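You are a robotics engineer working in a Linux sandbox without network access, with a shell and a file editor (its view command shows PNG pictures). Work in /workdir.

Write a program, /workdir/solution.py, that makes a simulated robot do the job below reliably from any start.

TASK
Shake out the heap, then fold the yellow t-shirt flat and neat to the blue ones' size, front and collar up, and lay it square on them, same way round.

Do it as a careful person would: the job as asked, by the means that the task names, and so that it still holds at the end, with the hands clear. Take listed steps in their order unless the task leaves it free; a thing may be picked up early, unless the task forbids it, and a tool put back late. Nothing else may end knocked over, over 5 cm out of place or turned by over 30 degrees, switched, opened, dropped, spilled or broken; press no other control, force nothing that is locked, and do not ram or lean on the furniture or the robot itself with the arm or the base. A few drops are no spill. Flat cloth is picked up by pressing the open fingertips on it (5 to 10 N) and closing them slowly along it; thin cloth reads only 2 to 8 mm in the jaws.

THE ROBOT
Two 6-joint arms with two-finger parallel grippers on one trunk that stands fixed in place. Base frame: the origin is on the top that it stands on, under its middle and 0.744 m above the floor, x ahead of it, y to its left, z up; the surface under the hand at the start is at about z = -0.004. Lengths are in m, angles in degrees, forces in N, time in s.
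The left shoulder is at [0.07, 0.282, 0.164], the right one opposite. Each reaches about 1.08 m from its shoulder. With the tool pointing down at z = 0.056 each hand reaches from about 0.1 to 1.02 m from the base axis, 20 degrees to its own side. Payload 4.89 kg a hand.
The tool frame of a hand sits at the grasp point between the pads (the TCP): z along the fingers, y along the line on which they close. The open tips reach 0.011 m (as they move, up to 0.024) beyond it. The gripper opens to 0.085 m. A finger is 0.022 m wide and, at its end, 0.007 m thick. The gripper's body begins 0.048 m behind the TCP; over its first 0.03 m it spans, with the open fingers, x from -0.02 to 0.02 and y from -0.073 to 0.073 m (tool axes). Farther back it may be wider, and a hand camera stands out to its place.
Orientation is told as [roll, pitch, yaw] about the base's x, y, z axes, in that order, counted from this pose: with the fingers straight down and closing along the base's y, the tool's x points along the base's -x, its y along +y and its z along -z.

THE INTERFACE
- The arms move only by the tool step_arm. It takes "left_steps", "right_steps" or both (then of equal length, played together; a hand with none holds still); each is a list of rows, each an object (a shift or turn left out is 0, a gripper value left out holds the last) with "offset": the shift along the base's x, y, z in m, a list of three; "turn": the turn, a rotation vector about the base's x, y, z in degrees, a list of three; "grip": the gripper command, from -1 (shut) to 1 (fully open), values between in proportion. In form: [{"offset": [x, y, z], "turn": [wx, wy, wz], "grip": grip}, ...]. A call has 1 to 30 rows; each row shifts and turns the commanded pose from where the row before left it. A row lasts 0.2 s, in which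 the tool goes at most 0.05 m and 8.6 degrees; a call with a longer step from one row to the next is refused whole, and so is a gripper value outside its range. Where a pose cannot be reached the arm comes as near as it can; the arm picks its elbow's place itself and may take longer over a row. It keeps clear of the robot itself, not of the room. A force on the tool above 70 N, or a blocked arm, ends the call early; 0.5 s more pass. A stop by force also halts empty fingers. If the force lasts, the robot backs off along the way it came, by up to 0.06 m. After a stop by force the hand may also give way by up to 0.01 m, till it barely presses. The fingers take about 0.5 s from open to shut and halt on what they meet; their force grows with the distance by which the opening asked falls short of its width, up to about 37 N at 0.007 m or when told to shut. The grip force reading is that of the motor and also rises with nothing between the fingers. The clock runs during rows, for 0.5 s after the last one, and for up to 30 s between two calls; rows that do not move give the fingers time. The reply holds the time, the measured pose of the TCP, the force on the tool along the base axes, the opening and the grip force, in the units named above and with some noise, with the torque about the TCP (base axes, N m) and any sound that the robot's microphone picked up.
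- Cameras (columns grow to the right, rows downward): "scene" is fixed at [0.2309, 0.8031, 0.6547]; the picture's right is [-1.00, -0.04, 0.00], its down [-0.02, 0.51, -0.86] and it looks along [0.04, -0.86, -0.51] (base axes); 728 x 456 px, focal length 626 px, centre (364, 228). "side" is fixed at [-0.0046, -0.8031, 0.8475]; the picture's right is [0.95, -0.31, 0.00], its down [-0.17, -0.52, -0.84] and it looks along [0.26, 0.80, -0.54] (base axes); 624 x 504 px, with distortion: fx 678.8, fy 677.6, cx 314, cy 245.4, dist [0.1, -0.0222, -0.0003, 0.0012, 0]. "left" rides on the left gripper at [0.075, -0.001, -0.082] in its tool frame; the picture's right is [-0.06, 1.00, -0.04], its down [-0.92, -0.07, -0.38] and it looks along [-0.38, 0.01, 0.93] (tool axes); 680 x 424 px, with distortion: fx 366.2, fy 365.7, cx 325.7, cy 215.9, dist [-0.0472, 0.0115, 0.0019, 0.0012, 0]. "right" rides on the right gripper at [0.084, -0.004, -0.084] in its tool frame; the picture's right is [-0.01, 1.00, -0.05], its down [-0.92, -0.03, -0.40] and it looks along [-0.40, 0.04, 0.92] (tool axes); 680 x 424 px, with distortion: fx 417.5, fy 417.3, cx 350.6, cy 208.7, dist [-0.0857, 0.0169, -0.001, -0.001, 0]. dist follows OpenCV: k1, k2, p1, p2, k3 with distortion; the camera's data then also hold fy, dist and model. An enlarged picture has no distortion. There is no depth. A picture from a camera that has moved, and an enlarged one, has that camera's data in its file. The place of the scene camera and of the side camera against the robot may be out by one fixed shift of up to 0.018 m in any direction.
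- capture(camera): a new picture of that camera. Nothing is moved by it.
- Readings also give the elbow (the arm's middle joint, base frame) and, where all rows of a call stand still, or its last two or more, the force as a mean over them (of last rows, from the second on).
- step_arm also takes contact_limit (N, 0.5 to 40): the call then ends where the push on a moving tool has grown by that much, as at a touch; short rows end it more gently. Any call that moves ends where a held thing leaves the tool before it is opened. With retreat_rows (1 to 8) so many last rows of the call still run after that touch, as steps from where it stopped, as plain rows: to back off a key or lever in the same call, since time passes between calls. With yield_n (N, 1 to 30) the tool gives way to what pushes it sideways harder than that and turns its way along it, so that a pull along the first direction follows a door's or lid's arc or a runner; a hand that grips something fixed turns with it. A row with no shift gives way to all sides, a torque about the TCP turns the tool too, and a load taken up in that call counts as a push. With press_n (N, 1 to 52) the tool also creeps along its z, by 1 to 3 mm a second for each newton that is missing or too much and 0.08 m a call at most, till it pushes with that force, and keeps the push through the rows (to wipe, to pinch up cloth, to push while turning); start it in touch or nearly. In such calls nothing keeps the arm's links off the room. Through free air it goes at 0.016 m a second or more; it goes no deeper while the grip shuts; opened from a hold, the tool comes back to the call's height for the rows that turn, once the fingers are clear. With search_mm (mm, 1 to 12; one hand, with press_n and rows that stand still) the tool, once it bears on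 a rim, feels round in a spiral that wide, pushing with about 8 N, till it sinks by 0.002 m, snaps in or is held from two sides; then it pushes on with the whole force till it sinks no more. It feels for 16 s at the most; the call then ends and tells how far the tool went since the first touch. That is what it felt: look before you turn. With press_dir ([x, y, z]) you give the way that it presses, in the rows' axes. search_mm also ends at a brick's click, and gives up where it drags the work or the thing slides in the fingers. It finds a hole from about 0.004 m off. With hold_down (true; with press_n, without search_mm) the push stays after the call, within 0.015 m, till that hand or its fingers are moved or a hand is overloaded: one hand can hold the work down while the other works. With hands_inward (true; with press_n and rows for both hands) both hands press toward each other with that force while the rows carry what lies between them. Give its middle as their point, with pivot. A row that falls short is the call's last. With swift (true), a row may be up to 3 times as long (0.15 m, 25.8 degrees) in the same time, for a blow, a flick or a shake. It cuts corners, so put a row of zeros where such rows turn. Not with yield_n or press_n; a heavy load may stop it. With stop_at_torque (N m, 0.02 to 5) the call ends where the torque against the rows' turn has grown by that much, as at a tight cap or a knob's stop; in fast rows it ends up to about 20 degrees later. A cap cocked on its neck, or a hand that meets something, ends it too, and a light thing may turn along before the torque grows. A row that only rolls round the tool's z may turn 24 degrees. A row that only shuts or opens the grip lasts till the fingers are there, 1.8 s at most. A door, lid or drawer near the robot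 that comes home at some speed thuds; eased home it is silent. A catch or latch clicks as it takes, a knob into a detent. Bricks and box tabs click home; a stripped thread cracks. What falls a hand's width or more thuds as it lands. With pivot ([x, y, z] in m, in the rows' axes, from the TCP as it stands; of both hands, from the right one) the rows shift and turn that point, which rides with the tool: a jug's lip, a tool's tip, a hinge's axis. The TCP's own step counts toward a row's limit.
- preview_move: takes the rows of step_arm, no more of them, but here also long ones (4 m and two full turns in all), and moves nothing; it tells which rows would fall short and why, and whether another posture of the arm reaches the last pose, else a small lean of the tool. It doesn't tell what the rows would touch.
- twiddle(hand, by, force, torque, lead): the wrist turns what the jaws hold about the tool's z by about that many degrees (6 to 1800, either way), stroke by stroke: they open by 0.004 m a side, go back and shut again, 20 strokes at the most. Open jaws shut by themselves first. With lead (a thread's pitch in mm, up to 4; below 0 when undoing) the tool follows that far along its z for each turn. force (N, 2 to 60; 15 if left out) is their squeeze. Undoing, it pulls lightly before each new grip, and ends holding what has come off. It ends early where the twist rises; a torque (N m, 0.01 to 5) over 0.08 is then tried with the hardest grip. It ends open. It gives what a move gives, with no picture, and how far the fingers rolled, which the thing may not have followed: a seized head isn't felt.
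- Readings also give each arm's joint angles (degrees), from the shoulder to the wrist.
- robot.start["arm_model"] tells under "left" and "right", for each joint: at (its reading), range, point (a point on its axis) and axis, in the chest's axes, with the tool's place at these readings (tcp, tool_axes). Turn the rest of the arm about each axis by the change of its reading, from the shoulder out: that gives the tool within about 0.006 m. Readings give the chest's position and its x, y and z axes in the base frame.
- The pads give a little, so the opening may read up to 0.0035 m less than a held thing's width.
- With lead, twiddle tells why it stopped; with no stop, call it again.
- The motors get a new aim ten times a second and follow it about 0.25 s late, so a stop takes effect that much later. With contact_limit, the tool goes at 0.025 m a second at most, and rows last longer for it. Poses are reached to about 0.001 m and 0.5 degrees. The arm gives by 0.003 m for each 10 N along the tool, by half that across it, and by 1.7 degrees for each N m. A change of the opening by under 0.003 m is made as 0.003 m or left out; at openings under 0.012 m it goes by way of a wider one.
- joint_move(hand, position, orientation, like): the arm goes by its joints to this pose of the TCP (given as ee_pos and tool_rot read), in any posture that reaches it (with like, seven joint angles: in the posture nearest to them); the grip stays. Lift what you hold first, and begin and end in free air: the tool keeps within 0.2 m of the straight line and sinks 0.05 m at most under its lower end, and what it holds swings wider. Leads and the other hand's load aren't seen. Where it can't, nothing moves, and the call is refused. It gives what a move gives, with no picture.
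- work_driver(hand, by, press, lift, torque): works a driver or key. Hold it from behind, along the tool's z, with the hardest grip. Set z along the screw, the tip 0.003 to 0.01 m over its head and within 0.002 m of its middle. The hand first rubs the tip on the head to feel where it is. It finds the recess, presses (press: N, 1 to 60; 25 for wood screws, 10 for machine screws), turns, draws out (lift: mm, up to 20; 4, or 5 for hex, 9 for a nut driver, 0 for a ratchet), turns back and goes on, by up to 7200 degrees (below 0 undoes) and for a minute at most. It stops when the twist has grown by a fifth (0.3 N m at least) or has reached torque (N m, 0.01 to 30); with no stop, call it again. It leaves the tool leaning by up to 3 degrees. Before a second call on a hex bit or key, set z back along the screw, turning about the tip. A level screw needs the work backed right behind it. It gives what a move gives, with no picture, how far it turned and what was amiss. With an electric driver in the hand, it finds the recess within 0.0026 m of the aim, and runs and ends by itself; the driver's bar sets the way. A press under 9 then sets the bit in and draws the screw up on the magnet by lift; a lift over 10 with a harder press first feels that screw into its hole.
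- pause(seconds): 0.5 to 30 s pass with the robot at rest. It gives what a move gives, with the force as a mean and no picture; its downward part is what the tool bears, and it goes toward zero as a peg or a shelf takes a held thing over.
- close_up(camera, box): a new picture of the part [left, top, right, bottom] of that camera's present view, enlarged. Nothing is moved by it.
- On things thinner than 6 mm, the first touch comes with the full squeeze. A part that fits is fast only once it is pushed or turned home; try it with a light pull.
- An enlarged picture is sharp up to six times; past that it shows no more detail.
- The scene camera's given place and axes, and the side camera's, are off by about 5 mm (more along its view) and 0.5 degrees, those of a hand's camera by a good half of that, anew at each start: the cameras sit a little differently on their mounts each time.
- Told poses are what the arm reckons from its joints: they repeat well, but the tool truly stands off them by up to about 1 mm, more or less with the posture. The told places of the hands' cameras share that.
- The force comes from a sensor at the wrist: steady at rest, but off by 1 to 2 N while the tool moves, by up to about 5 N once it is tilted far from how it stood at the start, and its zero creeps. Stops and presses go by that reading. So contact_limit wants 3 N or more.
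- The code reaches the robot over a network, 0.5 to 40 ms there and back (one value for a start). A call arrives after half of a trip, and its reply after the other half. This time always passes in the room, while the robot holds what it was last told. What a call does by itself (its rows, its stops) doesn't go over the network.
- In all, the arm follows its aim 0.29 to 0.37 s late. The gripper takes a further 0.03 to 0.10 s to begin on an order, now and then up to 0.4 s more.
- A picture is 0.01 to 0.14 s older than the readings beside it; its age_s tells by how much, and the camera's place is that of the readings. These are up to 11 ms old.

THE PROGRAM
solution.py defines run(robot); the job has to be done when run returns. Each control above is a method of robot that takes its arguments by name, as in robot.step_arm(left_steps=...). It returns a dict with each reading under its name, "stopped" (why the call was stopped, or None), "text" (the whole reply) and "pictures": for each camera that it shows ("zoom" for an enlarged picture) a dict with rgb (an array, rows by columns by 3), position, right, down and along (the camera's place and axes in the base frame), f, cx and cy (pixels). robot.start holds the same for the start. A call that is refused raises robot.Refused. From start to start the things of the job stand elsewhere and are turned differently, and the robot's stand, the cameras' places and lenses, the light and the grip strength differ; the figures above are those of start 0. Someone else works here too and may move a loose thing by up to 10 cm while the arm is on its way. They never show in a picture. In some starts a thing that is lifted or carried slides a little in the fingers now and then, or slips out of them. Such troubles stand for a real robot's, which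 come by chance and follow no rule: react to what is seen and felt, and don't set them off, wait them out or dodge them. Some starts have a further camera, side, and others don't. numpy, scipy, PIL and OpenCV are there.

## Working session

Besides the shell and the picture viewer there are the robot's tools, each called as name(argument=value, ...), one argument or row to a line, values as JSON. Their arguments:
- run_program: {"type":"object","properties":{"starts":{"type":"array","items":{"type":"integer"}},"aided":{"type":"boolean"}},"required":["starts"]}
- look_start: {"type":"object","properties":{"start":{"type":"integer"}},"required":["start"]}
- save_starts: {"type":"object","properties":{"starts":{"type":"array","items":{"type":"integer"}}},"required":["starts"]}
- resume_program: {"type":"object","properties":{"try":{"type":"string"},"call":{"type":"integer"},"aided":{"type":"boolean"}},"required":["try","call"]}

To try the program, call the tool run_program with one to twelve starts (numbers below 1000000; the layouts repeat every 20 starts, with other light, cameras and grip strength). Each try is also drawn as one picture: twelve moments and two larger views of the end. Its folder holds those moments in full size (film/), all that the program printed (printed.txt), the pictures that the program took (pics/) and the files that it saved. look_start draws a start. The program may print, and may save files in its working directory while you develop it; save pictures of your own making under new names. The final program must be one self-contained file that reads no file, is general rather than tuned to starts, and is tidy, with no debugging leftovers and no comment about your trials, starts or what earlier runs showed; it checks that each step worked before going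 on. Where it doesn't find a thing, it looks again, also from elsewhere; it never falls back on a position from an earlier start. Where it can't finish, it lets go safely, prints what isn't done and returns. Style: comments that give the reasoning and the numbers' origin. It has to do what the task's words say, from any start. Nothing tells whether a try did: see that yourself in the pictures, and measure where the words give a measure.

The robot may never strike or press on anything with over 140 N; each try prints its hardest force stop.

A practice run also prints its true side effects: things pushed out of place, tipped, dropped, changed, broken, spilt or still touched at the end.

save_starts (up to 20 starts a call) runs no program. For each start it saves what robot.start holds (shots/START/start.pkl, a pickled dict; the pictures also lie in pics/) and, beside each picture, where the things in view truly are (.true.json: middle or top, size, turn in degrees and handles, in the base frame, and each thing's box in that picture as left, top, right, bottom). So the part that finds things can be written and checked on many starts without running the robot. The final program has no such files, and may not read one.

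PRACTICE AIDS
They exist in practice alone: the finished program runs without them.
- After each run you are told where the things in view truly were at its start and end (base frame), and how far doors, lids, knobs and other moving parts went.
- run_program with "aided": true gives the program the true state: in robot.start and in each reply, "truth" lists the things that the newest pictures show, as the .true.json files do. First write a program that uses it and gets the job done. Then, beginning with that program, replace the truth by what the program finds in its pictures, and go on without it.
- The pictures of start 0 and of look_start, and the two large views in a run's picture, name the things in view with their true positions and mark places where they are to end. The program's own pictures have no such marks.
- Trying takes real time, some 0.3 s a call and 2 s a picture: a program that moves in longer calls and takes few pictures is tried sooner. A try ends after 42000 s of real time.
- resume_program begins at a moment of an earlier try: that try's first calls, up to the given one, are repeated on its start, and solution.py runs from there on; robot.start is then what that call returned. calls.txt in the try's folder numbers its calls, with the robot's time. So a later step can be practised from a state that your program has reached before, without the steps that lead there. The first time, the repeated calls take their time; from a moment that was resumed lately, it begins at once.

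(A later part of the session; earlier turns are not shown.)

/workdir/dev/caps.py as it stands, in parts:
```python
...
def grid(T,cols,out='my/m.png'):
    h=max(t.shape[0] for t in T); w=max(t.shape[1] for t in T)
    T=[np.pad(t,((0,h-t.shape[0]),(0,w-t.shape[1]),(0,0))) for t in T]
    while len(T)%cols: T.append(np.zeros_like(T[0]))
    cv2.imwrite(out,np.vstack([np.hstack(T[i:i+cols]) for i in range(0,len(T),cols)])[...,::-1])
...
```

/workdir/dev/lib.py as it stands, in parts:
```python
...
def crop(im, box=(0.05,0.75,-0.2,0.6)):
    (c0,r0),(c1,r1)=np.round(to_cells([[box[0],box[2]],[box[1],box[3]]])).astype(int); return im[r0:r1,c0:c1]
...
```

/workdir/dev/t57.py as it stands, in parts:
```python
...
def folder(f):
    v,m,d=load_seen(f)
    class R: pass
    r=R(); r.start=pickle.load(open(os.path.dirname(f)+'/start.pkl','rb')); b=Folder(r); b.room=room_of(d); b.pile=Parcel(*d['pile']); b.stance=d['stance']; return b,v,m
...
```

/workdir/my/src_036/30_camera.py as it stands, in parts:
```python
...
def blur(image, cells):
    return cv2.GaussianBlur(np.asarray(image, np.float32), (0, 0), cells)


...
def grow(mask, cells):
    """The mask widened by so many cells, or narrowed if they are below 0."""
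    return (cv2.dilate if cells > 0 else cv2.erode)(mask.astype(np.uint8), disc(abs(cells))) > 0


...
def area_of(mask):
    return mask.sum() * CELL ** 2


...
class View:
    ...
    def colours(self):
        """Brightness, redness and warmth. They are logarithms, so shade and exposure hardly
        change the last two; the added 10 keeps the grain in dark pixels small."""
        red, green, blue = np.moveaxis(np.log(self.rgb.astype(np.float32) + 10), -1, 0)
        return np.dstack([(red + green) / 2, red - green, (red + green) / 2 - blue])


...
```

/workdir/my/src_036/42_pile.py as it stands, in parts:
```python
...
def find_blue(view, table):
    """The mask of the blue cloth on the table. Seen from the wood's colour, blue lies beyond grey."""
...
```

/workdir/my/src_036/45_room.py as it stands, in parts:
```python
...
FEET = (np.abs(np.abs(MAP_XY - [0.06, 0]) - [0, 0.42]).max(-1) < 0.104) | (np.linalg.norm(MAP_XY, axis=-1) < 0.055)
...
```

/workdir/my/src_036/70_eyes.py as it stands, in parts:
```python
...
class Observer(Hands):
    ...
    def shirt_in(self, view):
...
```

```bash
cd /workdir && cat src/80_job.py; cat dev/wrap.py dev/build.sh dev/res.py dev/proxy.py
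```

```text
# ---------------------------------------------------------------------------- the job

class Folder(Observer):
    """Each step looks at the shirt, moves it once, and leaves it lying on the table."""

    def __init__(self, robot):
        super().__init__(robot)
        self.ranked, self.ranked_for = {}, None
        self.tried = []  # where the hands have gone for the shirt in vain since it was last lifted
        self.tolerance = 0.016  # for the folded shirt's size and place; it grows with each attempt

    def places(self, ranking):
        """A ranking of places takes some seconds, so it is kept while the pile stays where it is."""
        if self.ranked_for is None or np.linalg.norm(self.ranked_for - self.pile.middle) > 0.02:
            self.ranked, self.ranked_for = {}, self.pile.middle
        if ranking not in self.ranked:
            self.ranked[ranking] = ranking(self.room, self.stance, self.pile)
        return self.ranked[ranking]

    def best_laying(self, options, hanging, holders=None):
        """Of the options (cost, holds, end, ahead), the one that costs least with its plan."""
        best, bound = (None, None), np.inf
        for option in sorted(options, key=lambda one: one[0])[:80]:
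            if option[0] < bound - 1:
                tracks = laying_tracks(option[1], hanging, *option[2:], self.room.table_z)
                plan = plan_tracks(self.room, tracks[:, -4:] if holders else tracks, self.stance, holders, bound - option[0])
                if plan:
                    best, bound = (plan, option[1:]), option[0] + plan.cost
        return best

    def take_up(self, options, hanging, floor):
        """Pinches the shirt for the best of the options; gives that and its plan, or two Nones.
        Where a pinch has missed, it bites deeper the next time; after that, the place is left alone."""
        def tries(hold):
            return sum(np.linalg.norm(hold.rim - rim) < 0.03 for rim in self.tried)

        options = [(cost, [hold._replace(bite=hold.bite + 0.012 * tries(hold)) for hold in holds], end, ahead)
                   for cost, holds, end, ahead in options if max(map(tries, holds)) < 2]
        plan, option = self.best_laying(options, hanging)
        if plan:
            self.tried += [hold.rim for hold in option[0]]
            if not self.pinch(plan, floor):
                raise Missed
            self.tried = []
        return plan, option

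    def shake_and_lay(self, options, hanging, floor=0.11):
        """Takes the shirt up, shakes it and lays it down. Gives the way it was drawn, or None if
        none of the options can be reached."""
        plan, option = self.take_up(options, hanging, floor)
        if plan is None:
            return None
        holds, end, ahead = option
        self.shirt_area = np.vstack([self.shirt_area, end])
        self.follow(plan.stances[3:-4], CARRY_ROW)
        if len(holds) == 2:
            tracks = laying_tracks(holds, hanging, end, ahead, self.room.table_z, self.pull_taut())
            taut = plan_tracks(self.room, tracks[:, -4:], self.stance, plan.hands)
            if taut and self.room.is_free([self.stance, taut.stances[0]]):
                plan = taut
            self.follow(plan.stances[-5:-4])
        self.shake()
        self.finish(plan, -4, LAY_ROW)
        side = 0.24 if len(holds) == 2 else 0.08
        self.shirt_area = placed([[0.02, side], [0.02, -side], [-hanging, side], [-hanging, -side]], end, ahead)
        return ahead

    def draw_out(self, mask, drawn, bite):
        """Hangs the shirt up by one tip and lays it in a line. What hung lowest, and so lies last,
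        is a hem corner or a cuff; that tip is the one to take the next time."""
        tips, pile = tips_of(mask), depth_inside(polygon_mask(corners_of(self.pile)))
        last = min((rim @ drawn for rim, _, _ in tips), default=0.0)
        options = []
        for rim, out, angle in tips:
            on_pile = sample(pile, rim - bite * out)[0] > 0  # then the fingers stay clear of the blue cloth
            holds = [Hold(rim, out, bite, (PILE_HEIGHT + 0.005) * on_pile)]
            options += [(place.cost + angle / 10 + 100 * (rim @ drawn - last) + 20 * on_pile, holds, place.origin, place.along)
                        for place in self.places(line_places)[:8]]
        return self.shake_and_lay(options, LINE_LENGTH, 0.16)

    def spread_by_ends(self, mask, drawn):
        """Stretches the shirt between the two ends of its line. It then hangs flat but for one fold."""
        tips = sorted(tips_of(mask), key=lambda tip: tip[0] @ drawn)
        if np.linalg.norm(tips[0][0] - tips[-1][0]) < 0.43:
            return None
        holds = [Hold(rim, unit(out + sign * drawn), BITE) for (rim, out, _), sign in ((tips[0], -1), (tips[-1], 1))]
        options = [(place.cost - 2 * perp(place.along) @ unit(pair[0].rim - pair[1].rim), pair, place.origin, place.along)
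                   for pair in (holds, holds[::-1]) for place in self.places(spread_places)]
        return self.shake_and_lay(options, 0.32)

    def lay_flat(self, view, mask, shirt, by_hem, direct):
        """Hangs the shirt up by its hem or its shoulders. Lays it directly on its front where it can be
        folded, or else turned as far as possible toward that place."""
        sign = 1 if by_hem else -1
        holds = []
        for side in (sign, -sign):  # the first is on the left, seen from the shirt's middle
            across = side * perp(shirt.down)
            if by_hem:
                point = rim_near(mask, on_shirt(shirt, (HEM - [0.035, 0]) * [1, side]), across)
                point, out = point - 0.02 * across + 0.03 * shirt.down, shirt.down
            else:
                point, out = on_shirt(shirt, SHOULDER * [1, side]), unit(0.4 * across - shirt.down)
            holds.append(Hold(rim_near(mask, point, out), out, BITE))
        if front_is_up(view, mask, shirt):
            holds.reverse()
        held = HEM[0] * shirt.size - BITE if by_hem else SHOULDER[0] + BITE
        hanging = held + 0.01 if by_hem else HEM[0] * shirt.size - held
        final = self.places(folding_places)
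        choices = [(place.cost, 1, place) for place in final] if direct else [
            (place.cost - 30 * face * place.along @ final[0].along, face, place)
            for place in self.places(flat_places) for face in (1, -1)]
        return self.shake_and_lay([(cost, holds[::face], place.origin + held * place.along, sign * place.along)
                                   for cost, face, place in choices], hanging)

    def ready_to_fold(self, view, mask, shirt, lays):
        moves = folding_moves(shirt, self.pile, self.room.table_z, mask) if lies_flat(view, mask, shirt, lays) else []
        if lays >= 3:  # the pile may stand where only one hand fits over it
            del moves[1:2]
        return bool(moves) and all(plan_tracks(self.room, tracks, self.stance) for tracks in moves)

    def shake_out(self):
        """Works the shirt from any state to lying flat on its front; gives its mask and its shape."""
        drawn = self.free_the_hands()  # the way that the shirt was last laid
        hung, lays = int(drawn.any()), 0  # how often in a row it was laid by one hand, or flat
        hem_first = True  # the two ends take turns, since a twist stays in the end that is held
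        for _ in range(20):
            view, mask = self.find_the_shirt()
            shirt, laid = fit_shirt(mask), None
            # A crumpled shirt covers under half of its 0.145 square metres, and its rim follows the
            # outline for less than 0.7 m, by chance.
            known = area_of(mask) > 0.075 and shirt.matched.sum() > 68
            if known and self.ready_to_fold(view, mask, shirt, lays):
                return mask, shirt
            # One that stays narrow is twisted, and has to be hung up by a corner again.
            hopeful = known and lays < (6 if area_of(mask) > 0.12 else 2)
            try:
                for direct, by_hem in itertools.product((True, False), (hem_first, not hem_first)):
                    if hopeful and worst_gap(shirt, HEM if by_hem else SHOULDER, 0.06) < 0.03:
                        laid = self.lay_flat(view, mask, shirt, by_hem, direct)
                    if laid is not None:
                        hem_first = not by_hem
                        break
                lays = 0 if laid is None else lays + 1
                if laid is None and hung >= 2:
                    laid = self.spread_by_ends(mask, drawn)
                drawn = self.draw_out(mask, drawn, BITE if drawn.any() else 0.04) if laid is None else laid
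                hung = hung + 1 if laid is None else 0
            except Missed:
                continue
            if drawn is None:
                self.tried = []
                raise Failed("no tip of the shirt can be caught")
        raise Failed("the shirt doesn't come to lie flat")

    def free_the_hands(self):
        """If the shirt has slipped from one hand, the other lays it in a line. Else it is set down."""
        holders = [hand for hand in HANDS if self.holds_cloth(hand)]
        now = by_hand(self.stance)[holders[0]] if len(holders) == 1 else None
        if now is not None and now[2] > 0.08:
            hold = Hold(now[:2], direction(now[3] + 90), BITE)
            options = [(place.cost, [hold], place.origin, place.along) for place in self.places(line_places)]
            plan, option = self.best_laying(options, LINE_LENGTH, holders)
            if plan:
                self.travel(plan.stances[0], 0.4)
                self.finish(plan, 1, LAY_ROW)
                self.shirt_area = np.array([option[1], option[1] - LINE_LENGTH * option[2]])
                return option[2]
        self.let_go()
        return np.zeros(2)

    def pinch_layers(self, tracks_for, mask, thickness, one_hand_will_do=False):
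        """Pinches the shirt, looking again after a miss. The last time, less thickness will do."""
        for least in (thickness, thickness, thickness / 3):
            tracks = tracks_for(mask)
            plan = plan_near(self.room, tracks, self.stance)
            if one_hand_will_do and not plan:
                plan = plan_near(self.room, [np.mean(tracks, 0)], self.stance)
            if not plan:
                raise Failed("the hands can't reach the shirt where it lies")
            if self.pinch(plan, thickness=least):
                return plan
            mask = self.find_the_shirt(0.007)[1]
        raise Failed("the fingers don't catch the cloth")

    def fold_side(self, mask, shirt, side, beneath):
        """A cuff that was turned under lies on top after the fold, and would make a lump. It is stroked
        out just over the layers beneath it; much lower, the fingers would drag the shirt along."""
        table_z, width, tuck = self.room.table_z, self.pile.width, tuck_of(mask, shirt, side)
        plan = self.pinch_layers(functools.partial(side_fold_tracks, shirt, side, width, table_z, beneath), mask, 0.0012)
        self.finish(plan, 3, FOLD_ROW, 0.04)
        if tuck > 0.018:
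            self.stroke(cuff_track(shirt, side, width, table_z + beneath + 0.014, tuck))

    def fold(self, mask, shirt):
        """Both sides go in over the back, then the hem goes up to the collar. Two layers of cloth
        read at least 1.5 mm in the jaws, and four layers 2.1 mm."""
        self.tolerance += 0.002  # so that the shirt gets onto the pile in the end, even if not at its best
        first = max((1, -1), key=functools.partial(tuck_of, mask, shirt))
        self.fold_side(mask, shirt, first, 0.0)
        self.fold_side(self.find_the_shirt(0.007)[1], shirt, -first, 0.009)  # onto the first sleeve
        mask, strip = self.check_fold(strip_of(shirt, self.pile.width), 0.007, finished=False)
        plan = self.pinch_layers(functools.partial(half_fold_tracks, strip, self.room.table_z), mask, 0.0021)
        self.finish(plan, 3, FOLD_ROW)
        return self.check_fold(halved(strip), 0.012, finished=True)

    def check_fold(self, expected, height, finished):
        """The mask and the Parcel of the shirt, if it is folded as expected."""
        def look():
            view, mask = self.find_the_shirt(height)
            return mask, folded_square(view, mask, expected, self.tolerance, finished)

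        self.shirt_area = corners_of(expected) + 0.02 * expected.up  # from that side, the hem's shadow shows
        return self.insist(look, 2)

    def stack(self, mask, parcel):
        """Carries the folded shirt onto the pile. Its eight layers read 5 mm or more in the jaws, which
        open wide at the end so that they spread the fold out again."""
        self.find_the_pile()
        tracks_for = functools.partial(stacking_tracks, parcel, self.pile, self.room.table_z)
        plan = self.pinch_layers(tracks_for, mask, 0.005, one_hand_will_do=True)
        self.follow(plan.stances[3:7], FOLD_ROW)
        self.finish(plan, 7, (0.03, 8.3), 0.06)
        self.shirt_area = corners_of(self.pile)
        with contextlib.suppress(Failed):  # the look that follows tells whether the shirt lies well
            self.stroke(patting_track(self.pile._replace(length=parcel.length), self.room.table_z))

    def insist(self, step, attempts, until=np.inf):
        """Repeats a step that fails, so often at most, and not after that time on the robot's clock."""
        for left in reversed(range(attempts)):
            try:
                return step()
            except Failed as failure:
                if not left or self.reading["time_s"] > until:
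                    raise
                print("Trying again:", failure)

    def fold_and_check(self):
        self.insist(lambda: self.stack(*self.fold(*self.shake_out())), 10, 1400)
        tolerance = min(self.tolerance, 0.022)  # the task allows 2.5 cm, and the cameras may be out by 3 mm
        self.insist(lambda: check_on_pile(*self.find_the_shirt(PILE_HEIGHT + 0.02), self.pile, tolerance), 2)

    def work(self):
        """Once through takes about 200 s. A shirt that lies badly on the pile is only taken off again
        while there is ample time to get it back there."""
        self.insist(self.survey, 3, 300)
        self.insist(self.fold_and_check, 3, 800)


def run(robot):
    folder = Folder(robot)
    try:
        folder.work()
    except Failed as failure:
        print("Not done: the shirt doesn't lie neatly folded on the pile:", failure)
        with contextlib.suppress(Failed):
            folder.let_go()

# ---- development wrapper: logs and keeps what the program saw
import traceback
_run = run
def _short(x):
    if isinstance(x, np.ndarray): return np.round(x, 3).tolist() if x.size < 13 else f'<{x.shape}>'
    if isinstance(x, (float, np.floating)): return round(float(x), 3)
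    if isinstance(x, (tuple, list)): return [_short(y) for y in x] if len(x) < 8 else f'<{len(x)}>'
    return x if isinstance(x, (int, str, bool, type(None), np.bool_)) else type(x).__name__
def run(robot):
    robot = Proxy(robot); G = globals(); state = {}
    def traced(owner, name, tag=False):
        f = G[name] if owner is None else getattr(owner, name)
        def g(*a, **k):
            t = time.process_time()
            if tag: robot.tag = name; robot.log('>>', name, *[_short(x) for x in a[1:] if not isinstance(x, View) and not (isinstance(x, np.ndarray) and x.size > 12)])
            try: r = f(*a, **k)
            except Exception as e: robot.log('!!', name, repr(e)); raise
            robot.log('==', name, _short(r), f'cpu {time.process_time() - t:.1f}'); return r
        G.__setitem__(name, g) if owner is None else setattr(owner, name, g)
    for n in TRACE_F: traced(None, n)
    for n in TRACE_M: traced(Folder, n)
    for n in TRACE_T: traced(Folder, n, True)
    old = Folder.search
    def search(self, what, *a):
        v, m = old(self, what, *a); state['self'] = self
        with open(f'seen_{robot.n:03d}_{what.split()[1]}_{robot.tag}.pkl', 'wb') as f:
            pickle.dump(dict(pic=v.picture, hand=v.hand, poses=v.poses, height=self.room.table_z + a[-1], mask=np.packbits(m), truth=dict(robot.truth), stance=self.stance, pile=self.pile and tuple(self.pile),
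                             room=(self.room.wall_normal, self.room.wall_distance, self.room.left_edge, self.room.table_z)), f)
        if robot.last['time_s'] - robot.start['time_s'] > SIM_LIMIT or os.path.exists('/workdir/STOP'): raise KeyboardInterrupt
        return v, m
    Folder.search = search
    for n, cams in SNAPS.items():
        def mk(f, n=n, cams=cams):
            def g(self, *a, **k):
                try: return f(self, *a, **k)
                finally: robot.snap(n, *cams)
            return g
        setattr(Folder, n, mk(getattr(Folder, n)))
    follow = Folder.follow
    def follow2(self, *a, **k):
        follow(self, *a, **k)
        if robot.tag == 'stack' and robot.truth and (self.holds_cloth('left') or len(a) > 2): robot.snap('stage', 'right')
    Folder.follow = follow2
    if ONCE:
        def work(self):
            self.insist(self.survey, 3, 300)
            self.fold_and_check()
        Folder.work = work
    try:
        G.get('dev_run', _run)(robot)
        if 'dev_run' not in G and 'oblique' in G: oblique(state['self'], robot, state['self'].pile.middle, 0.04, 'obl')
    except KeyboardInterrupt: robot.log('TIME LIMIT')
    except Exception: robot.log('EXC', traceback.format_exc())
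    robot.log('END')
TRACE_F = ['shift_between', 'find_collar', 'fit_pile', 'crease_area', 'folded_square', 'check_on_pile']
TRACE_M = ['best_laying', 'pull_taut', 'ready_to_fold', 'pinch']
TRACE_T = ['calibrate', 'draw_out', 'spread_by_ends', 'lay_flat', 'free_the_hands', 'fold', 'stack']
SNAPS = {}
SIM_LIMIT = 480
ONCE = True
cd /workdir && cat src/*.py dev/proxy.py dev/wrap.py "$@" > solution.py && python3 -c "import ast;ast.parse(open('/workdir/solution.py').read())"

import glob
def setup(robot, tr, call):
    f = [f for f in sorted(glob.glob(f'/workdir/runs/{tr}/seen_*yellow*')) if int(f.split('seen_')[1][:3]) <= call][-1]; d = pickle.load(open(f, 'rb'))
    robot.last = robot.pause(seconds=0.5); robot.start = dict(robot.last, pictures={h: robot.capture(h)['pictures'][h] for h in HANDS})
    robot.start['pictures'].update({c: 1 for c in ('scene', 'side') if c in pickle.load(open(f'/workdir/runs/{tr}/start.pkl', 'rb')).get('pictures', {})})
    b = Folder(robot); b.room = Room(*d['room'][:2]); b.room.left_edge, b.room.table_z = d['room'][2:]; b.pile = Parcel(*d['pile'])
    b.room.space = depth_inside(b.room.table() & ~FEET & ~polygon_mask(corners_of(b.pile)))
    b.shirt_area = outline(np.unpackbits(d['mask'])[:MAP_XY[..., 0].size].reshape(MAP_XY.shape[:2]) > 0)
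    return b
def oblique(b, robot, xy, z, tag, n=2):
    """low views of a place, for judging the thickness"""
    done = []
    for a in (0, 90, 180, 270, 45, 135, 225, 315):
        for hand in HANDS[::-1]:
            if a in done or len(done) >= n: continue
            t = np.array([*xy, z]); d = direction(heading(b.pile.up) + a)
            p = b.cameras[hand].aimed(np.array([t + [*(0.24 * d), 0.17]]), t, [wrap(heading(-d))])
            if b.room.arm_clearance(hand, p)[1][0] < 0.015: continue
            st = with_idle_hand(b.room, hand, p, b.stance, 0.15)
            if st is None: continue
            b.travel(st[0], 0.16, {hand: FULL_OPEN}); robot.snap(tag, hand); done.append(a)

import os, pickle, time
def start_no(): return int(os.getcwd().split('start')[-1].split('_')[0])
class Proxy:
    def __init__(s, r):
        s.r = r; s.start = r.start; s.Refused = r.Refused; s.t0 = time.time(); s.n = 0; s.f = open('log.txt', 'w'); s.last = r.start; s.tag = ''
        s.truth = {}; s.note(r.start)
        pickle.dump(r.start, open('start.pkl', 'wb'))
    def note(s, r):
        tr = r.get('truth') or []
        for t in tr:
            if 'yellow' in t['name']: s.truth['shirt'] = t
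        bl = sorted([t for t in tr if 'blue' in t['name']], key=lambda t: -t['top_z'])
        if bl: s.truth['pile'] = bl[0]
    def log(s, *a): print(f'[{time.time()-s.t0:5.0f} {s.last["time_s"]:6.1f} #{s.n}]', *a, flush=True, file=s.f)
    def step_arm(s, **kw):
        r = s.last = s.r.step_arm(**kw); s.n += 1
        n = len(kw.get('left_steps') or kw.get('right_steps'))
        extra = [l for l in r['text'].split('\n') if not l.startswith(('time_s', 'left_', 'right_', 'chest', 'left joints', 'right joints'))]
        s.log(f'  {n}r', *[f'{k}={v}' for k, v in kw.items() if 'steps' not in k], *[f"{h[0]}:{r[h+'_ee_pos']} F{r[h+'_ft_force']} o{r[h+'_opening']*1000:.1f}".replace(', ', ',') for h in HANDS], *extra)
        return r
    def preview_move(s, **kw):
        s.n += 1; return s.r.preview_move(**kw)
    def pause(s, **kw):
        s.n += 1; s.last = s.r.pause(**kw); return s.last
    def capture(s, camera):
        r = s.r.capture(camera=camera); s.n += 1; s.note(r)
        with open(f'cap_{s.n:03d}_{camera}_{s.tag}.pkl', 'wb') as f: pickle.dump({'pic': r['pictures'][camera], 'truth': r.get('truth'), 'last': {k: v for k, v in s.last.items() if k != 'pictures'}}, f)
        t = s.truth.get('shirt')
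        s.log('  cap', camera, s.tag, *([t['own_corners'], t['neck'], t['lies_open'], t['top_z']] if t and r.get('truth') else []))
        return r
    def snap(s, tag, *cams):
        old, s.tag = s.tag, tag
        for c in cams or ('scene', 'side'):
            if c in s.start['pictures'] or c in HANDS or not s.start['pictures']: s.capture(c)
        s.tag = old
    def close_up(s, camera, box):
        r = s.r.close_up(camera=camera, box=box); s.n += 1
        with open(f'cap_{s.n:03d}_{camera}_zoom{s.tag}.pkl', 'wb') as f: pickle.dump({'pic': r['pictures']['zoom'], 'truth': r.get('truth'), 'last': {k: v for k, v in s.last.items() if k != 'pictures'}}, f)
        s.log('  zoom', camera, box, r['pictures']['zoom']['rgb'].shape)
        return r
```

```bash
cd /workdir && ls runs | tail -14 && grep -v '^\[.*\]   [0-9]*r' runs/036_start141/log.txt | cut -c1-230 | head -120
```

```text
034_start121
035_start127
036_start140
036_start141
036_start142
036_start143
036_start144
036_start145
036_start146
036_start148
036_start152
036_start154
036_start157
036_start159
[    2    1.7 #2]   cap left  [[0.013, 0.132, 0.003], [0.039, 0.135, -0.004], [0.125, 0.096, -0.005], [-0.024, 0.237, -0.004]] [0.073, 0.186, -0.004] 0.22 0.095
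[    8    5.2 #4]   cap right  [[0.013, 0.132, 0.003], [0.039, 0.135, -0.004], [0.125, 0.096, -0.005], [-0.024, 0.237, -0.004]] [0.073, 0.186, -0.004] 0.22 0.095
[   10    6.3 #6]   cap right  [[0.013, 0.132, 0.003], [0.039, 0.135, -0.004], [0.125, 0.096, -0.005], [-0.024, 0.237, -0.004]] [0.073, 0.186, -0.004] 0.22 0.095
[   10    6.3 #6] == fit_pile [[0.363, -0.076], [0.829, -0.559], 0.206, 0.171] cpu 0.1
[   15    9.3 #8]   cap right  [[0.013, 0.132, 0.003], [0.039, 0.135, -0.004], [0.125, 0.096, -0.005], [-0.024, 0.237, -0.004]] [0.073, 0.186, -0.004] 0.22 0.095
[   22   13.5 #10]   cap left  [[0.013, 0.132, 0.003], [0.039, 0.135, -0.004], [0.125, 0.096, -0.005], [-0.024, 0.237, -0.004]] [0.073, 0.186, -0.004] 0.22 0.095
[   27   19.3 #14] >> calibrate left [0.03, 0.153]
[   29   21.3 #16]   cap left calibrate [[0.013, 0.132, 0.003], [0.039, 0.135, -0.004], [0.125, 0.096, -0.005], [-0.024, 0.237, -0.004]] [0.073, 0.186, -0.004] 0.22 0.095
[   32   24.6 #18]   cap left calibrate [[0.013, 0.132, 0.003], [0.039, 0.135, -0.004], [0.125, 0.096, -0.005], [-0.024, 0.237, -0.004]] [0.073, 0.186, -0.004] 0.22 0.095
[   32   24.6 #18] == shift_between [0.012, 0.004] cpu 0.1
[   32   24.6 #18] == calibrate None cpu 0.3
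[   32   24.6 #18] >> calibrate right [0.03, 0.153]
[   35   27.2 #20]   cap right calibrate [[0.013, 0.132, 0.003], [0.039, 0.135, -0.004], [0.125, 0.096, -0.005], [-0.024, 0.237, -0.004]] [0.073, 0.186, -0.004] 0.22 0.095
[   38   30.0 #22]   cap right calibrate [[0.013, 0.132, 0.003], [0.039, 0.135, -0.004], [0.125, 0.096, -0.005], [-0.024, 0.237, -0.004]] [0.073, 0.186, -0.004] 0.22 0.095
[   38   30.0 #22] == shift_between [0.006, -0.006] cpu 0.0
[   38   30.0 #22] == calibrate None cpu 0.2
[   38   30.0 #22] >> free_the_hands
[   38   30.0 #22] == free_the_hands [0.0, 0.0] cpu 0.0
[   51   34.6 #24]   cap left free_the_hands [[0.013, 0.132, 0.003], [0.039, 0.135, -0.004], [0.125, 0.096, -0.005], [-0.024, 0.237, -0.004]] [0.073, 0.186, -0.004] 0.22 0.095
[   52   34.6 #24] >> draw_out [0.0, 0.0] 0.04
[   55   34.6 #24] == best_laying [None, None] cpu 2.3
[   55   34.6 #24] == draw_out None cpu 3.0
[   55   34.6 #24] >> free_the_hands
[   55   34.6 #24] == free_the_hands [0.0, 0.0] cpu 0.0
[   63   42.1 #26]   cap left free_the_hands [[0.013, 0.132, 0.003], [0.039, 0.135, -0.004], [0.125, 0.096, -0.005], [-0.024, 0.237, -0.004]] [0.073, 0.186, -0.004] 0.22 0.095
[   63   42.1 #26] >> draw_out [0.0, 0.0] 0.04
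[   66   42.1 #26] == best_laying [None, None] cpu 2.2
[   66   42.1 #26] == draw_out None cpu 2.2
[   66   42.1 #26] >> free_the_hands
[   66   42.1 #26] == free_the_hands [0.0, 0.0] cpu 0.0
[   75   49.6 #28]   cap left free_the_hands [[0.013, 0.132, 0.003], [0.039, 0.135, -0.004], [0.125, 0.096, -0.005], [-0.024, 0.237, -0.004]] [0.073, 0.186, -0.004] 0.22 0.095
[   76   49.6 #28] >> draw_out [0.0, 0.0] 0.04
[   78   49.6 #28] == best_laying [None, None] cpu 2.0
[   78   49.6 #28] == draw_out None cpu 2.0
[   78   49.6 #28] >> free_the_hands
[   78   49.6 #28] == free_the_hands [0.0, 0.0] cpu 0.0
[   85   55.8 #30]   cap left free_the_hands [[0.013, 0.132, 0.003], [0.039, 0.135, -0.004], [0.125, 0.096, -0.005], [-0.024, 0.237, -0.004]] [0.073, 0.186, -0.004] 0.22 0.095
[   85   55.8 #30] >> draw_out [0.0, 0.0] 0.04
[   87   55.8 #30] == best_laying [[7.397, ['left'], '<(11, 2, 6)>'], [[[[-0.069, 0.093], [-0.783, -0.622], 0.04, 0.0]], [0.383, 0.382], [0.5, 0.866]]] cpu 1.4
[  100   55.8 #30] !! pinch Failed('the arms have no free way to their next place')
[  100   55.8 #30] !! draw_out Failed('the arms have no free way to their next place')
[  100   55.8 #30] >> free_the_hands
[  100   55.8 #30] == free_the_hands [0.0, 0.0] cpu 0.0
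[  115   74.0 #32]   cap left free_the_hands [[0.013, 0.132, 0.003], [0.039, 0.135, -0.004], [0.125, 0.096, -0.005], [-0.024, 0.237, -0.004]] [0.073, 0.186, -0.004] 0.22 0.095
[  115   74.0 #32] >> draw_out [0.0, 0.0] 0.04
[  117   74.0 #32] == best_laying [None, None] cpu 2.0
[  117   74.0 #32] == draw_out None cpu 2.0
[  117   74.0 #32] >> free_the_hands
[  117   74.0 #32] == free_the_hands [0.0, 0.0] cpu 0.0
[  124   79.6 #34]   cap left free_the_hands [[0.013, 0.132, 0.003], [0.039, 0.135, -0.004], [0.125, 0.096, -0.005], [-0.024, 0.237, -0.004]] [0.073, 0.186, -0.004] 0.22 0.095
[  124   79.6 #34] >> draw_out [0.0, 0.0] 0.04
[  125   79.6 #34] == best_laying [[7.615, ['left'], '<(11, 2, 6)>'], [[[[-0.071, 0.096], [-0.821, -0.571], 0.04, 0.0]], [0.383, 0.382], [0.5, 0.866]]] cpu 1.4
[  205   98.7 #38] == pinch True cpu 11.5
[  327  108.3 #42] == draw_out [0.5, 0.866] cpu 13.0
[  329  111.0 #44]   cap right draw_out [[0.315, 0.246, 0.025], [0.258, 0.216, 0.02], [0.282, 0.172, -0.005], [0.308, 0.164, 0.008]] [0.204, 0.233, 0.009] 0.26 0.053
[  330  111.0 #44] >> draw_out [0.5, 0.866] 0.028
[  330  111.0 #44] == best_laying [[0.731, ['left'], '<(11, 2, 6)>'], [[[[0.285, 0.161], [-0.361, -0.932], 0.028, 0.0]], [0.196, -0.027], [-0.259, -0.966]]] cpu 0.1
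[  385  117.9 #49] == pinch True cpu 0.0
[  500  127.5 #53] == draw_out [-0.259, -0.966] cpu 0.3
[  503  129.7 #55]   cap left draw_out [[0.279, 0.147, 0.018], [0.236, 0.102, 0.002], [0.184, -0.032, -0.005], [0.213, -0.034, 0.005]] [0.197, 0.084, -0.004] 0.3 0.054
[  503  129.7 #55] >> spread_by_ends [-0.259, -0.966]
[  503  129.7 #55] == spread_by_ends None cpu 0.0
[  503  129.7 #55] >> draw_out [-0.259, -0.966] 0.028
[  503  129.7 #55] == best_laying [[1.17, ['left'], '<(11, 2, 6)>'], [[[[0.284, 0.249], [0.267, 0.964], 0.028, 0.0]], [0.196, -0.027], [-0.259, -0.966]]] cpu 0.1
[  557  136.8 #60] == pinch True cpu 0.0
[  633  146.2 #64] == draw_out [-0.259, -0.966] cpu 0.2
[  635  148.5 #66]   cap left draw_out [[0.247, 0.057, -0.001], [0.258, 0.126, 0.011], [0.306, 0.288, 0.002], [0.308, 0.178, -0.002]] [0.194, 0.239, 0.001] 0.34 0.046
[  637  148.5 #66] >> spread_by_ends [-0.259, -0.966]
[  637  148.5 #66] == spread_by_ends None cpu 0.1
[  637  148.5 #66] >> draw_out [-0.259, -0.966] 0.028
[  638  148.5 #66] == best_laying [[1.17, ['left'], '<(11, 2, 6)>'], [[[[0.321, 0.283], [0.762, 0.647], 0.028, 0.0]], [0.196, -0.027], [-0.259, -0.966]]] cpu 0.1
[  655  153.9 #69] == pinch True cpu 0.0
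[  712  163.3 #73] == draw_out [-0.259, -0.966] cpu 0.2
[  714  165.6 #75]   cap left draw_out [[0.434, 0.416, -0.003], [0.37, 0.275, 0.02], [0.184, -0.021, -0.001], [0.219, 0.443, 0.003]] [0.224, 0.192, -0.003] 0.49 0.036
[  716  165.6 #75] >> spread_by_ends [-0.259, -0.966]
[  728  165.6 #75] == best_laying [None, None] cpu 1.4
[  728  165.6 #75] == spread_by_ends None cpu 4.8
[  728  165.6 #75] >> draw_out [-0.259, -0.966] 0.028
[  728  165.6 #75] == best_laying [[0.731, ['left'], '<(11, 2, 6)>'], [[[[0.435, 0.413], [0.528, 0.849], 0.028, 0.0]], [0.196, -0.027], [-0.259, -0.966]]] cpu 0.1
[  766  177.6 #80] == pinch True cpu 0.0
[  852  186.8 #84] == draw_out [-0.259, -0.966] cpu 0.2
[  854  189.1 #86]   cap left draw_out [[0.185, -0.039, 0.012], [0.199, 0.143, -0.004], [0.341, 0.338, 0.0], [0.281, 0.297, 0.037]] [0.235, 0.337, -0.002] 0.36 0.042
[  855  189.1 #86] >> spread_by_ends [-0.259, -0.966]
[  856  189.1 #86] == best_laying [None, None] cpu 1.5
[  856  189.1 #86] == spread_by_ends None cpu 1.5
[  856  189.1 #86] >> draw_out [-0.259, -0.966] 0.028
[  856  189.1 #86] == best_laying [[1.17, ['left'], '<(11, 2, 6)>'], [[[[0.34, 0.43], [0.424, 0.906], 0.028, 0.0]], [0.196, -0.027], [-0.259, -0.966]]] cpu 0.1
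[  888  196.2 #89] == pinch True cpu 0.0
[  976  205.4 #93] == draw_out [-0.259, -0.966] cpu 0.2
[  978  207.6 #95]   cap left draw_out [[0.236, 0.398, -0.004], [0.344, 0.235, 0.003], [0.244, 0.004, 0.002], [0.259, 0.349, 0.011]] [0.154, 0.119, -0.002] 0.45 0.042
[  979  207.6 #95] >> spread_by_ends [-0.259, -0.966]
[  981  207.6 #95] == best_laying [[28.38, ['left', 'right'], '<(11, 2, 6)>'], [[[[0.305, 0.419], [0.382, 0.924], 0.028, 0.0], [[0.213, -0.041], [-0.022, -1.0], 0.028, 0.0]], [0.189, 0.337], [-0.5, 0.866]]] cpu 1.7
[ 1024  214.9 #98] == pinch True cpu 0.0
[ 1071  219.3 #100] == pull_taut 0.428 cpu 0.0
[ 1150  227.5 #104] == spread_by_ends [-0.5, 0.866] cpu 1.9
[ 1154  231.8 #106]   cap left spread_by_ends [[0.044, 0.169, -0.004], [0.198, 0.18, 0.002], [0.316, 0.46, 0.0], [0.09, 0.205, 0.006]] [0.331, 0.281, 0.008] 0.48 0.028
[ 1155  231.8 #106] >> draw_out [-0.5, 0.866] 0.028
[ 1155  231.8 #106] == best_laying [[0.967, ['left'], '<(11, 2, 6)>'], [[[[0.228, 0.111], [0.365, -0.931], 0.028, 0.0]], [0.383, 0.382], [0.5, 0.866]]] cpu 0.1
[ 1186  238.0 #110] == pinch True cpu 0.0
[ 1288  247.6 #114] == draw_out [0.5, 0.866] cpu 0.3
[ 1294  251.3 #116]   cap right draw_out [[0.236, 0.257, 0.004], [0.321, 0.322, 0.021], [0.232, 0.075, 0.008], [0.212, 0.123, -0.005]] [0.208, -0.04, 0.035] 0.43 0.056
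[ 1296  253.7 #118]   cap right draw_out [[0.236, 0.257, 0.004], [0.321, 0.322, 0.021], [0.232, 0.075, 0.008], [0.212, 0.123, -0.005]] [0.208, -0.04, 0.035] 0.43 0.056
[ 1297  253.7 #118] >> draw_out [0.5, 0.866] 0.028
[ 1297  253.7 #118] == best_laying [[1.17, ['left'], '<(11, 2, 6)>'], [[[[0.206, -0.038], [-0.279, -0.96], 0.028, 0.0]], [0.196, -0.027], [-0.259, -0.966]]] cpu 0.1
[ 1362  261.0 #123] == pinch True cpu 0.0
[ 1460  271.6 #127] == draw_out [-0.259, -0.966] cpu 0.2
[ 1463  273.9 #129]   cap left draw_out [[0.276, 0.321, 0.003], [0.347, 0.33, -0.001], [0.241, 0.149, 0.013], [0.294, 0.083, -0.005]] [0.19, -0.041, 0.024] 0.41 0.051
[ 1463  273.9 #129] >> spread_by_ends [-0.259, -0.966]
[ 1465  273.9 #129] == best_laying [None, None] cpu 1.4
[ 1465  273.9 #129] == spread_by_ends None cpu 1.5
[ 1465  273.9 #129] >> draw_out [-0.259, -0.966] 0.028
[ 1465  273.9 #129] == best_laying [[0.731, ['left'], '<(11, 2, 6)>'], [[[[0.398, 0.39], [0.668, 0.744], 0.028, 0.0]], [0.196, -0.027], [-0.259, -0.966]]] cpu 0.1
[ 1502  282.0 #133] == pinch True cpu 0.0
[ 1579  291.2 #137] == draw_out [-0.259, -0.966] cpu 0.2
[ 1581  293.5 #139]   cap left draw_out [[0.178, 0.122, 0.002], [0.189, 0.069, 0.005], [0.192, 0.347, 0.002], [0.409, 0.309, 0.02]] [0.263, 0.392, -0.004] 0.44 0.052
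[ 1582  293.5 #139] >> spread_by_ends [-0.259, -0.966]
[ 1583  293.5 #139] == best_laying [[38.023, ['left', 'right'], '<(11, 2, 6)>'], [[[[0.276, 0.405], [0.157, 0.988], 0.028, 0.0], [[0.197, -0.041], [-0.162, -0.987], 0.028, 0.0]], [0.189, 0.337], [-0.5, 0.866]]] cpu 1.4
[ 1625  301.4 #143] == pinch True cpu 0.0
[ 1673  306.0 #145] == pull_taut 0.411 cpu 0.0
[ 1758  314.2 #149] == spread_by_ends [-0.5, 0.866] cpu 1.6
```

```bash
cd /workdir && grep -v '^\[.*\]   [0-9]*r' runs/036_start159/log.txt | cut -c1-230 | tail -32; ls runs/036_start159/seen*; cat dev/seen.py dev/t57.py dev/lib.py
```

```text
[ 1518  248.0 #114] == pinch True cpu 0.0
[ 1590  255.9 #118]   cap left fold [[0.249, -0.058, -0.001], [0.28, -0.069, -0.008], [0.298, 0.051, 0.014], [0.358, 0.078, -0.004]] [0.264, -0.031, -0.008] 0.25 0.029
[ 1591  255.9 #118] == crease_area 0.0 cpu 0.0
[ 1591  255.9 #118] == folded_square [[0.314, 0.037], [-0.454, -0.891], 0.222, 0.172] cpu 0.0
[ 1591  255.9 #118] == fold ['<(650, 950)>', [[0.314, 0.037], [-0.454, -0.891], 0.222, 0.172]] cpu 1.7
[ 1591  255.9 #118] >> stack [[0.314, 0.037], [-0.454, -0.891], 0.222, 0.172]
[ 1592  257.3 #120]   cap right stack [[0.249, -0.058, -0.001], [0.28, -0.069, -0.008], [0.298, 0.051, 0.014], [0.358, 0.078, -0.004]] [0.264, -0.031, -0.008] 0.25 0.029
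[ 1592  257.3 #120] == fit_pile [[0.233, -0.19], [0.961, -0.276], 0.211, 0.176] cpu 0.0
[ 1638  263.1 #123] == pinch True cpu 0.0
[ 1692  266.8 #125]   cap right stage [[0.373, -0.183, 0.054], [0.351, -0.277, 0.056], [0.362, -0.211, 0.151], [0.382, -0.256, 0.206]] [0.392, -0.227, 0.064] 0.08 0.279
[ 1764  270.3 #127]   cap right stage [[0.346, -0.173, 0.033], [0.311, -0.275, 0.042], [0.25, -0.177, 0.035], [0.196, -0.204, 0.054]] [0.333, -0.216, 0.033] 0.24 0.071
[ 1788  272.2 #129]   cap right stage [[0.348, -0.172, 0.032], [0.314, -0.275, 0.039], [0.252, -0.177, 0.035], [0.203, -0.205, 0.056]] [0.337, -0.216, 0.032] 0.26 0.066
[ 1853  287.8 #132] == stack None cpu 0.5
[ 1855  289.1 #134]   cap left stack [[0.348, -0.172, 0.032], [0.314, -0.275, 0.039], [0.253, -0.176, 0.034], [0.203, -0.204, 0.055]] [0.337, -0.216, 0.032] 0.26 0.063
[ 1857  290.6 #136]   cap left stack [[0.348, -0.172, 0.032], [0.314, -0.275, 0.039], [0.253, -0.176, 0.034], [0.203, -0.204, 0.055]] [0.337, -0.216, 0.032] 0.26 0.063
[ 1861  293.4 #138]   cap left stack [[0.348, -0.172, 0.032], [0.314, -0.275, 0.039], [0.253, -0.176, 0.034], [0.203, -0.204, 0.055]] [0.337, -0.216, 0.032] 0.26 0.063
[ 1863  295.7 #140]   cap left stack [[0.348, -0.172, 0.032], [0.314, -0.275, 0.039], [0.253, -0.176, 0.034], [0.203, -0.204, 0.055]] [0.337, -0.216, 0.032] 0.26 0.063
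[ 1868  300.8 #142]   cap right stack [[0.348, -0.172, 0.032], [0.314, -0.275, 0.039], [0.253, -0.176, 0.034], [0.203, -0.204, 0.055]] [0.337, -0.216, 0.032] 0.26 0.063
[ 1869  302.2 #144]   cap right stack [[0.348, -0.172, 0.032], [0.314, -0.275, 0.039], [0.253, -0.176, 0.034], [0.203, -0.204, 0.055]] [0.337, -0.216, 0.032] 0.26 0.063
[ 1874  305.5 #146]   cap left stack [[0.348, -0.172, 0.032], [0.314, -0.275, 0.039], [0.253, -0.176, 0.034], [0.203, -0.204, 0.055]] [0.337, -0.216, 0.032] 0.26 0.063
[ 1875  306.6 #148]   cap left stack [[0.348, -0.172, 0.032], [0.314, -0.275, 0.039], [0.253, -0.176, 0.034], [0.203, -0.204, 0.055]] [0.337, -0.216, 0.032] 0.26 0.063
[ 1877  308.3 #150]   cap right stack [[0.348, -0.172, 0.032], [0.314, -0.275, 0.039], [0.253, -0.176, 0.034], [0.203, -0.204, 0.055]] [0.337, -0.216, 0.032] 0.26 0.063
[ 1879  309.8 #152]   cap right stack [[0.348, -0.172, 0.032], [0.314, -0.275, 0.039], [0.253, -0.176, 0.034], [0.203, -0.204, 0.055]] [0.337, -0.216, 0.032] 0.26 0.063
[ 1883  313.5 #154]   cap right stack [[0.348, -0.172, 0.032], [0.314, -0.275, 0.039], [0.253, -0.176, 0.034], [0.203, -0.204, 0.055]] [0.337, -0.216, 0.032] 0.26 0.063
[ 1886  316.3 #156]   cap left stack [[0.348, -0.172, 0.032], [0.314, -0.275, 0.039], [0.253, -0.176, 0.034], [0.203, -0.204, 0.055]] [0.337, -0.216, 0.032] 0.26 0.063
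[ 1891  320.7 #158]   cap right stack [[0.348, -0.172, 0.032], [0.314, -0.275, 0.039], [0.253, -0.176, 0.034], [0.203, -0.204, 0.055]] [0.337, -0.216, 0.032] 0.26 0.063
[ 1893  322.0 #160]   cap right stack [[0.348, -0.172, 0.032], [0.314, -0.275, 0.039], [0.253, -0.176, 0.034], [0.203, -0.204, 0.055]] [0.337, -0.216, 0.032] 0.26 0.063
[ 1896  325.0 #162]   cap left stack [[0.348, -0.172, 0.032], [0.314, -0.275, 0.039], [0.253, -0.176, 0.034], [0.203, -0.204, 0.055]] [0.337, -0.216, 0.032] 0.26 0.063
[ 1898  327.3 #164]   cap left stack [[0.348, -0.172, 0.032], [0.314, -0.275, 0.039], [0.253, -0.176, 0.034], [0.203, -0.204, 0.055]] [0.337, -0.216, 0.032] 0.26 0.063
[ 1902  331.0 #166]   cap right obl [[0.348, -0.172, 0.032], [0.314, -0.275, 0.039], [0.253, -0.176, 0.034], [0.203, -0.204, 0.055]] [0.337, -0.216, 0.032] 0.26 0.063
[ 1905  334.0 #168]   cap right obl [[0.348, -0.172, 0.032], [0.314, -0.275, 0.039], [0.253, -0.176, 0.034], [0.203, -0.204, 0.055]] [0.337, -0.216, 0.032] 0.26 0.063
[ 1905  334.0 #168] END
runs/036_start159/seen_006_blue_.pkl
runs/036_start159/seen_010_yellow_.pkl
runs/036_start159/seen_024_yellow_free_the_hands.pkl
runs/036_start159/seen_033_yellow_draw_out.pkl
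runs/036_start159/seen_044_yellow_draw_out.pkl
runs/036_start159/seen_056_yellow_spread_by_ends.pkl
runs/036_start159/seen_068_yellow_lay_flat.pkl
runs/036_start159/seen_080_yellow_lay_flat.pkl
runs/036_start159/seen_092_yellow_lay_flat.pkl
runs/036_start159/seen_101_yellow_fold.pkl
runs/036_start159/seen_111_yellow_fold.pkl
runs/036_start159/seen_118_yellow_fold.pkl
runs/036_start159/seen_120_blue_stack.pkl
runs/036_start159/seen_134_yellow_stack.pkl
runs/036_start159/seen_150_yellow_stack.pkl
# viewer for seen_*.pkl: COLS R SCALE files -> my/m.png
exec(open('/workdir/dev/lib.py').read())
def load_seen(f):
    d=pickle.load(open(f,'rb')); v=View(d['pic'],d['hand'],d['poses'],d['height'])
    m=np.unpackbits(d['mask'])[:MAP_XY[...,0].size].reshape(MAP_XY.shape[:2])>0
    return v,m,d
def room_of(d):
    r=Room(*d['room'][:2]); r.left_edge,r.table_z=d['room'][2:]
    if d['pile']: r.space=depth_inside(r.table()&~FEET&~polygon_mask(corners_of(Parcel(*d['pile']))))
    return r
def draw(f,R,S,fit=True,mask=None,vd=None):
    v,m,d=vd or load_seen(f)
    if mask is not None: m=mask
    o=outline(m); c=(o.min(0)+o.max(0))/2
    n=int(2*R/CELL*S); g=(np.arange(n)+0.5)/n*2*R-R
    xy=np.stack(np.meshgrid(c[0]-g,c[1]-g,indexing='ij'),-1)
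    px=project(v.picture,np.dstack([xy,np.full((n,n),d['height'])])).astype(np.float32)
    im=cv2.remap(v.picture['rgb'],px,None,cv2.INTER_CUBIC)
    P=lambda p: np.round(((c-np.asarray(p)[...,:2]+R)/(2*R)*n)[...,::-1]).astype(np.int32)
    for p in P(o)[::2]: cv2.circle(im,tuple(map(int,p)),0,(255,0,0),-1)
    txt=re.sub(r'.*runs/\d+_start|\.pkl|seen_|yellow_','',f)
    if 'yellow' in f and fit:
        s=fit_shirt(m); t2=f'a{area_of(m):.3f} m{s.matched.sum()} s{s.size:.2f} F{int(front_is_up(v,m,s))}'
        if s.matched.sum()>60:
            for p,k in zip(P(on_shirt(s,RIM)),s.matched): cv2.circle(im,tuple(map(int,p)),1,(0,255,0) if k else (0,0,0),-1)
        cv2.putText(im,t2,(3,n-5),0,0.42,(255,255,255),1)
    t=d['truth'].get('shirt')
    if t:
        for p,col in zip(t['own_corners']+[t['neck']],[(255,0,0),(255,0,255),(0,200,0),(0,255,255),(0,0,255)]): cv2.circle(im,tuple(map(int,P(p))),4,col,1)
    cv2.putText(im,txt,(3,12),0,0.42,(255,255,255),1)
    return im
if __name__=='__main__':
    grid([draw(f,float(sys.argv[2]),float(sys.argv[3])) for f in sys.argv[4:]],int(sys.argv[1]))
exec(open('/workdir/dev/seen.py').read().split("if __name__")[0])
def folder(f):
    v,m,d=load_seen(f)
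    class R: pass
    r=R(); r.start=pickle.load(open(os.path.dirname(f)+'/start.pkl','rb')); b=Folder(r); b.room=room_of(d); b.pile=Parcel(*d['pile']); b.stance=d['stance']; return b,v,m
if __name__=='__main__':
  ranked={}
  for n in ('098','107','116','125'):
    b,v,m=folder(f'runs/031_start121/seen_{n}_yellow_draw_out.pkl'); b.ranked=ranked; b.ranked_for=b.pile.middle
    def sl(options,hanging,floor=0.11):
        plan,o=b.best_laying(options,hanging); print(n,len(options),plan and (plan.cost,o[1:]))
    b.shake_and_lay=sl; b.spread_by_ends(m,np.array([-0.259,-0.966]))
  for f in (line_places,spread_places,flat_places): print(f.__name__,[(round(p.cost,1),np.round(p.origin,2).tolist(),round(heading(p.along))) for p in b.places(f)])
import glob, pickle, json, sys, time, os
for _f in sorted(glob.glob('/workdir/src/*.py')):
    exec(compile(open(_f).read(), _f, 'exec'))
sys.path.insert(0,'/workdir/dev')
from caps import grid
np.set_printoptions(precision=3, suppress=True, linewidth=200)
def pose_from(p, rpy):
    R = Rotation.from_euler('xyz', rpy, degrees=True); z = R.apply(UP)
    lean = unit(z[:2]) * math.degrees(math.acos(min(1, z[2])))
    rest = Rotation.from_rotvec([-lean[1], lean[0], 0], degrees=True).inv() * R
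    return pose(p, p[2], rest.as_rotvec(degrees=True)[2], lean)
def poses_of(r): return {h: pose_from(r[h+'_ee_pos'], r[h+'_tool_rot']) for h in HANDS}
WALLS=[(-10,.709),(14,.621),(7.5,.741),(14.5,.669),(11,.629),(-2.5,.739),(-5.5,.703),(4,.729),(32,.563),(4.5,.703),(-2,.725),(9,.737),(8,.707),(-4.5,.739),(0,.663),(-8,.715),(-12.5,.663),(-10,.721),(3,.711),(-5,.651)]
import re
def start_of(f): return int(re.search(r'start(\d+)',f)[1])
def load_view(f, z=0.0):
    d=pickle.load(open(f,'rb')); hand='left' if '_left_' in f else 'right'
    return View(d['pic'],hand,poses_of(d['last']),z), d
def crop(im, box=(0.05,0.75,-0.2,0.6)):
    (c0,r0),(c1,r1)=np.round(to_cells([[box[0],box[2]],[box[1],box[3]]])).astype(int); return im[r0:r1,c0:c1]
def gray(a,lo,hi): return np.repeat((np.clip((a-lo)/(hi-lo),0,1)*255).astype(np.uint8)[...,None],3,-1)
def table_of(f,v):
    a,dist=WALLS[start_of(f)%20]; n=direction(a)
    t=(MAP_XY@n<dist-0.012)&(MAP_XY[...,0]>-0.06)&(MAP_XY[...,1]>-0.55)&(np.linalg.norm(MAP_XY,axis=-1)>0.07)
    for h in HANDS: t&=np.abs(MAP_XY-BASE[h][:2]).max(-1)>0.108
    e=find_table_edge([v],[a+90])
    if e[2]>0.05: t&=MAP_XY@e[0]<e[1]-0.012
    return t&v.seen,perp(n)
def shirt_of(f,z=0.0):
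    v,d=load_view(f,z); t,g=table_of(f,v); p=find_blue(v,t); p=grow(largest_part(p),0) if grow(p,-12).any() else p&False
    return v,d,find_shirt(v,t&~grow(p,3),g),p
def sub(path, old, new, count=1):
    s=open(path).read(); assert old in s, (path, old); open(path,'w').write(s.replace(old,new,count))
```

```bash
cd /workdir && cat > dev/t62.py <<'EOF'
exec(open('/workdir/dev/t57.py').read().split("if __name__=='__main__':\n  ranked")[0])
ims=[]
for f in ('runs/036_start159/seen_134_yellow_stack.pkl','runs/036_start159/seen_150_yellow_stack.pkl'):
    b,v,m=folder(f)
    table = b.room.table(0.25) & v.seen
    table &= ~grow(grow(FEET, 6) & (blur(v.colours()[..., 2], 1.0) < 0.3), 3)
    blue=find_blue(v,table); b.shirt_in(v); print(b.pile_moved, area_of(blue))
    im=v.rgb.copy(); im[blue&~grow(blue,-1)]=(255,0,0); im[~v.seen]=0
    ims+= [v.picture['rgb'], cv2.resize(crop(im,(-0.1,0.7,-0.7,0.58))[::-1,::-1],(680,424))]
grid(ims,2)
EOF
python3 dev/t62.py
```

```text
True 0.007287999999999999
False 0.0
```

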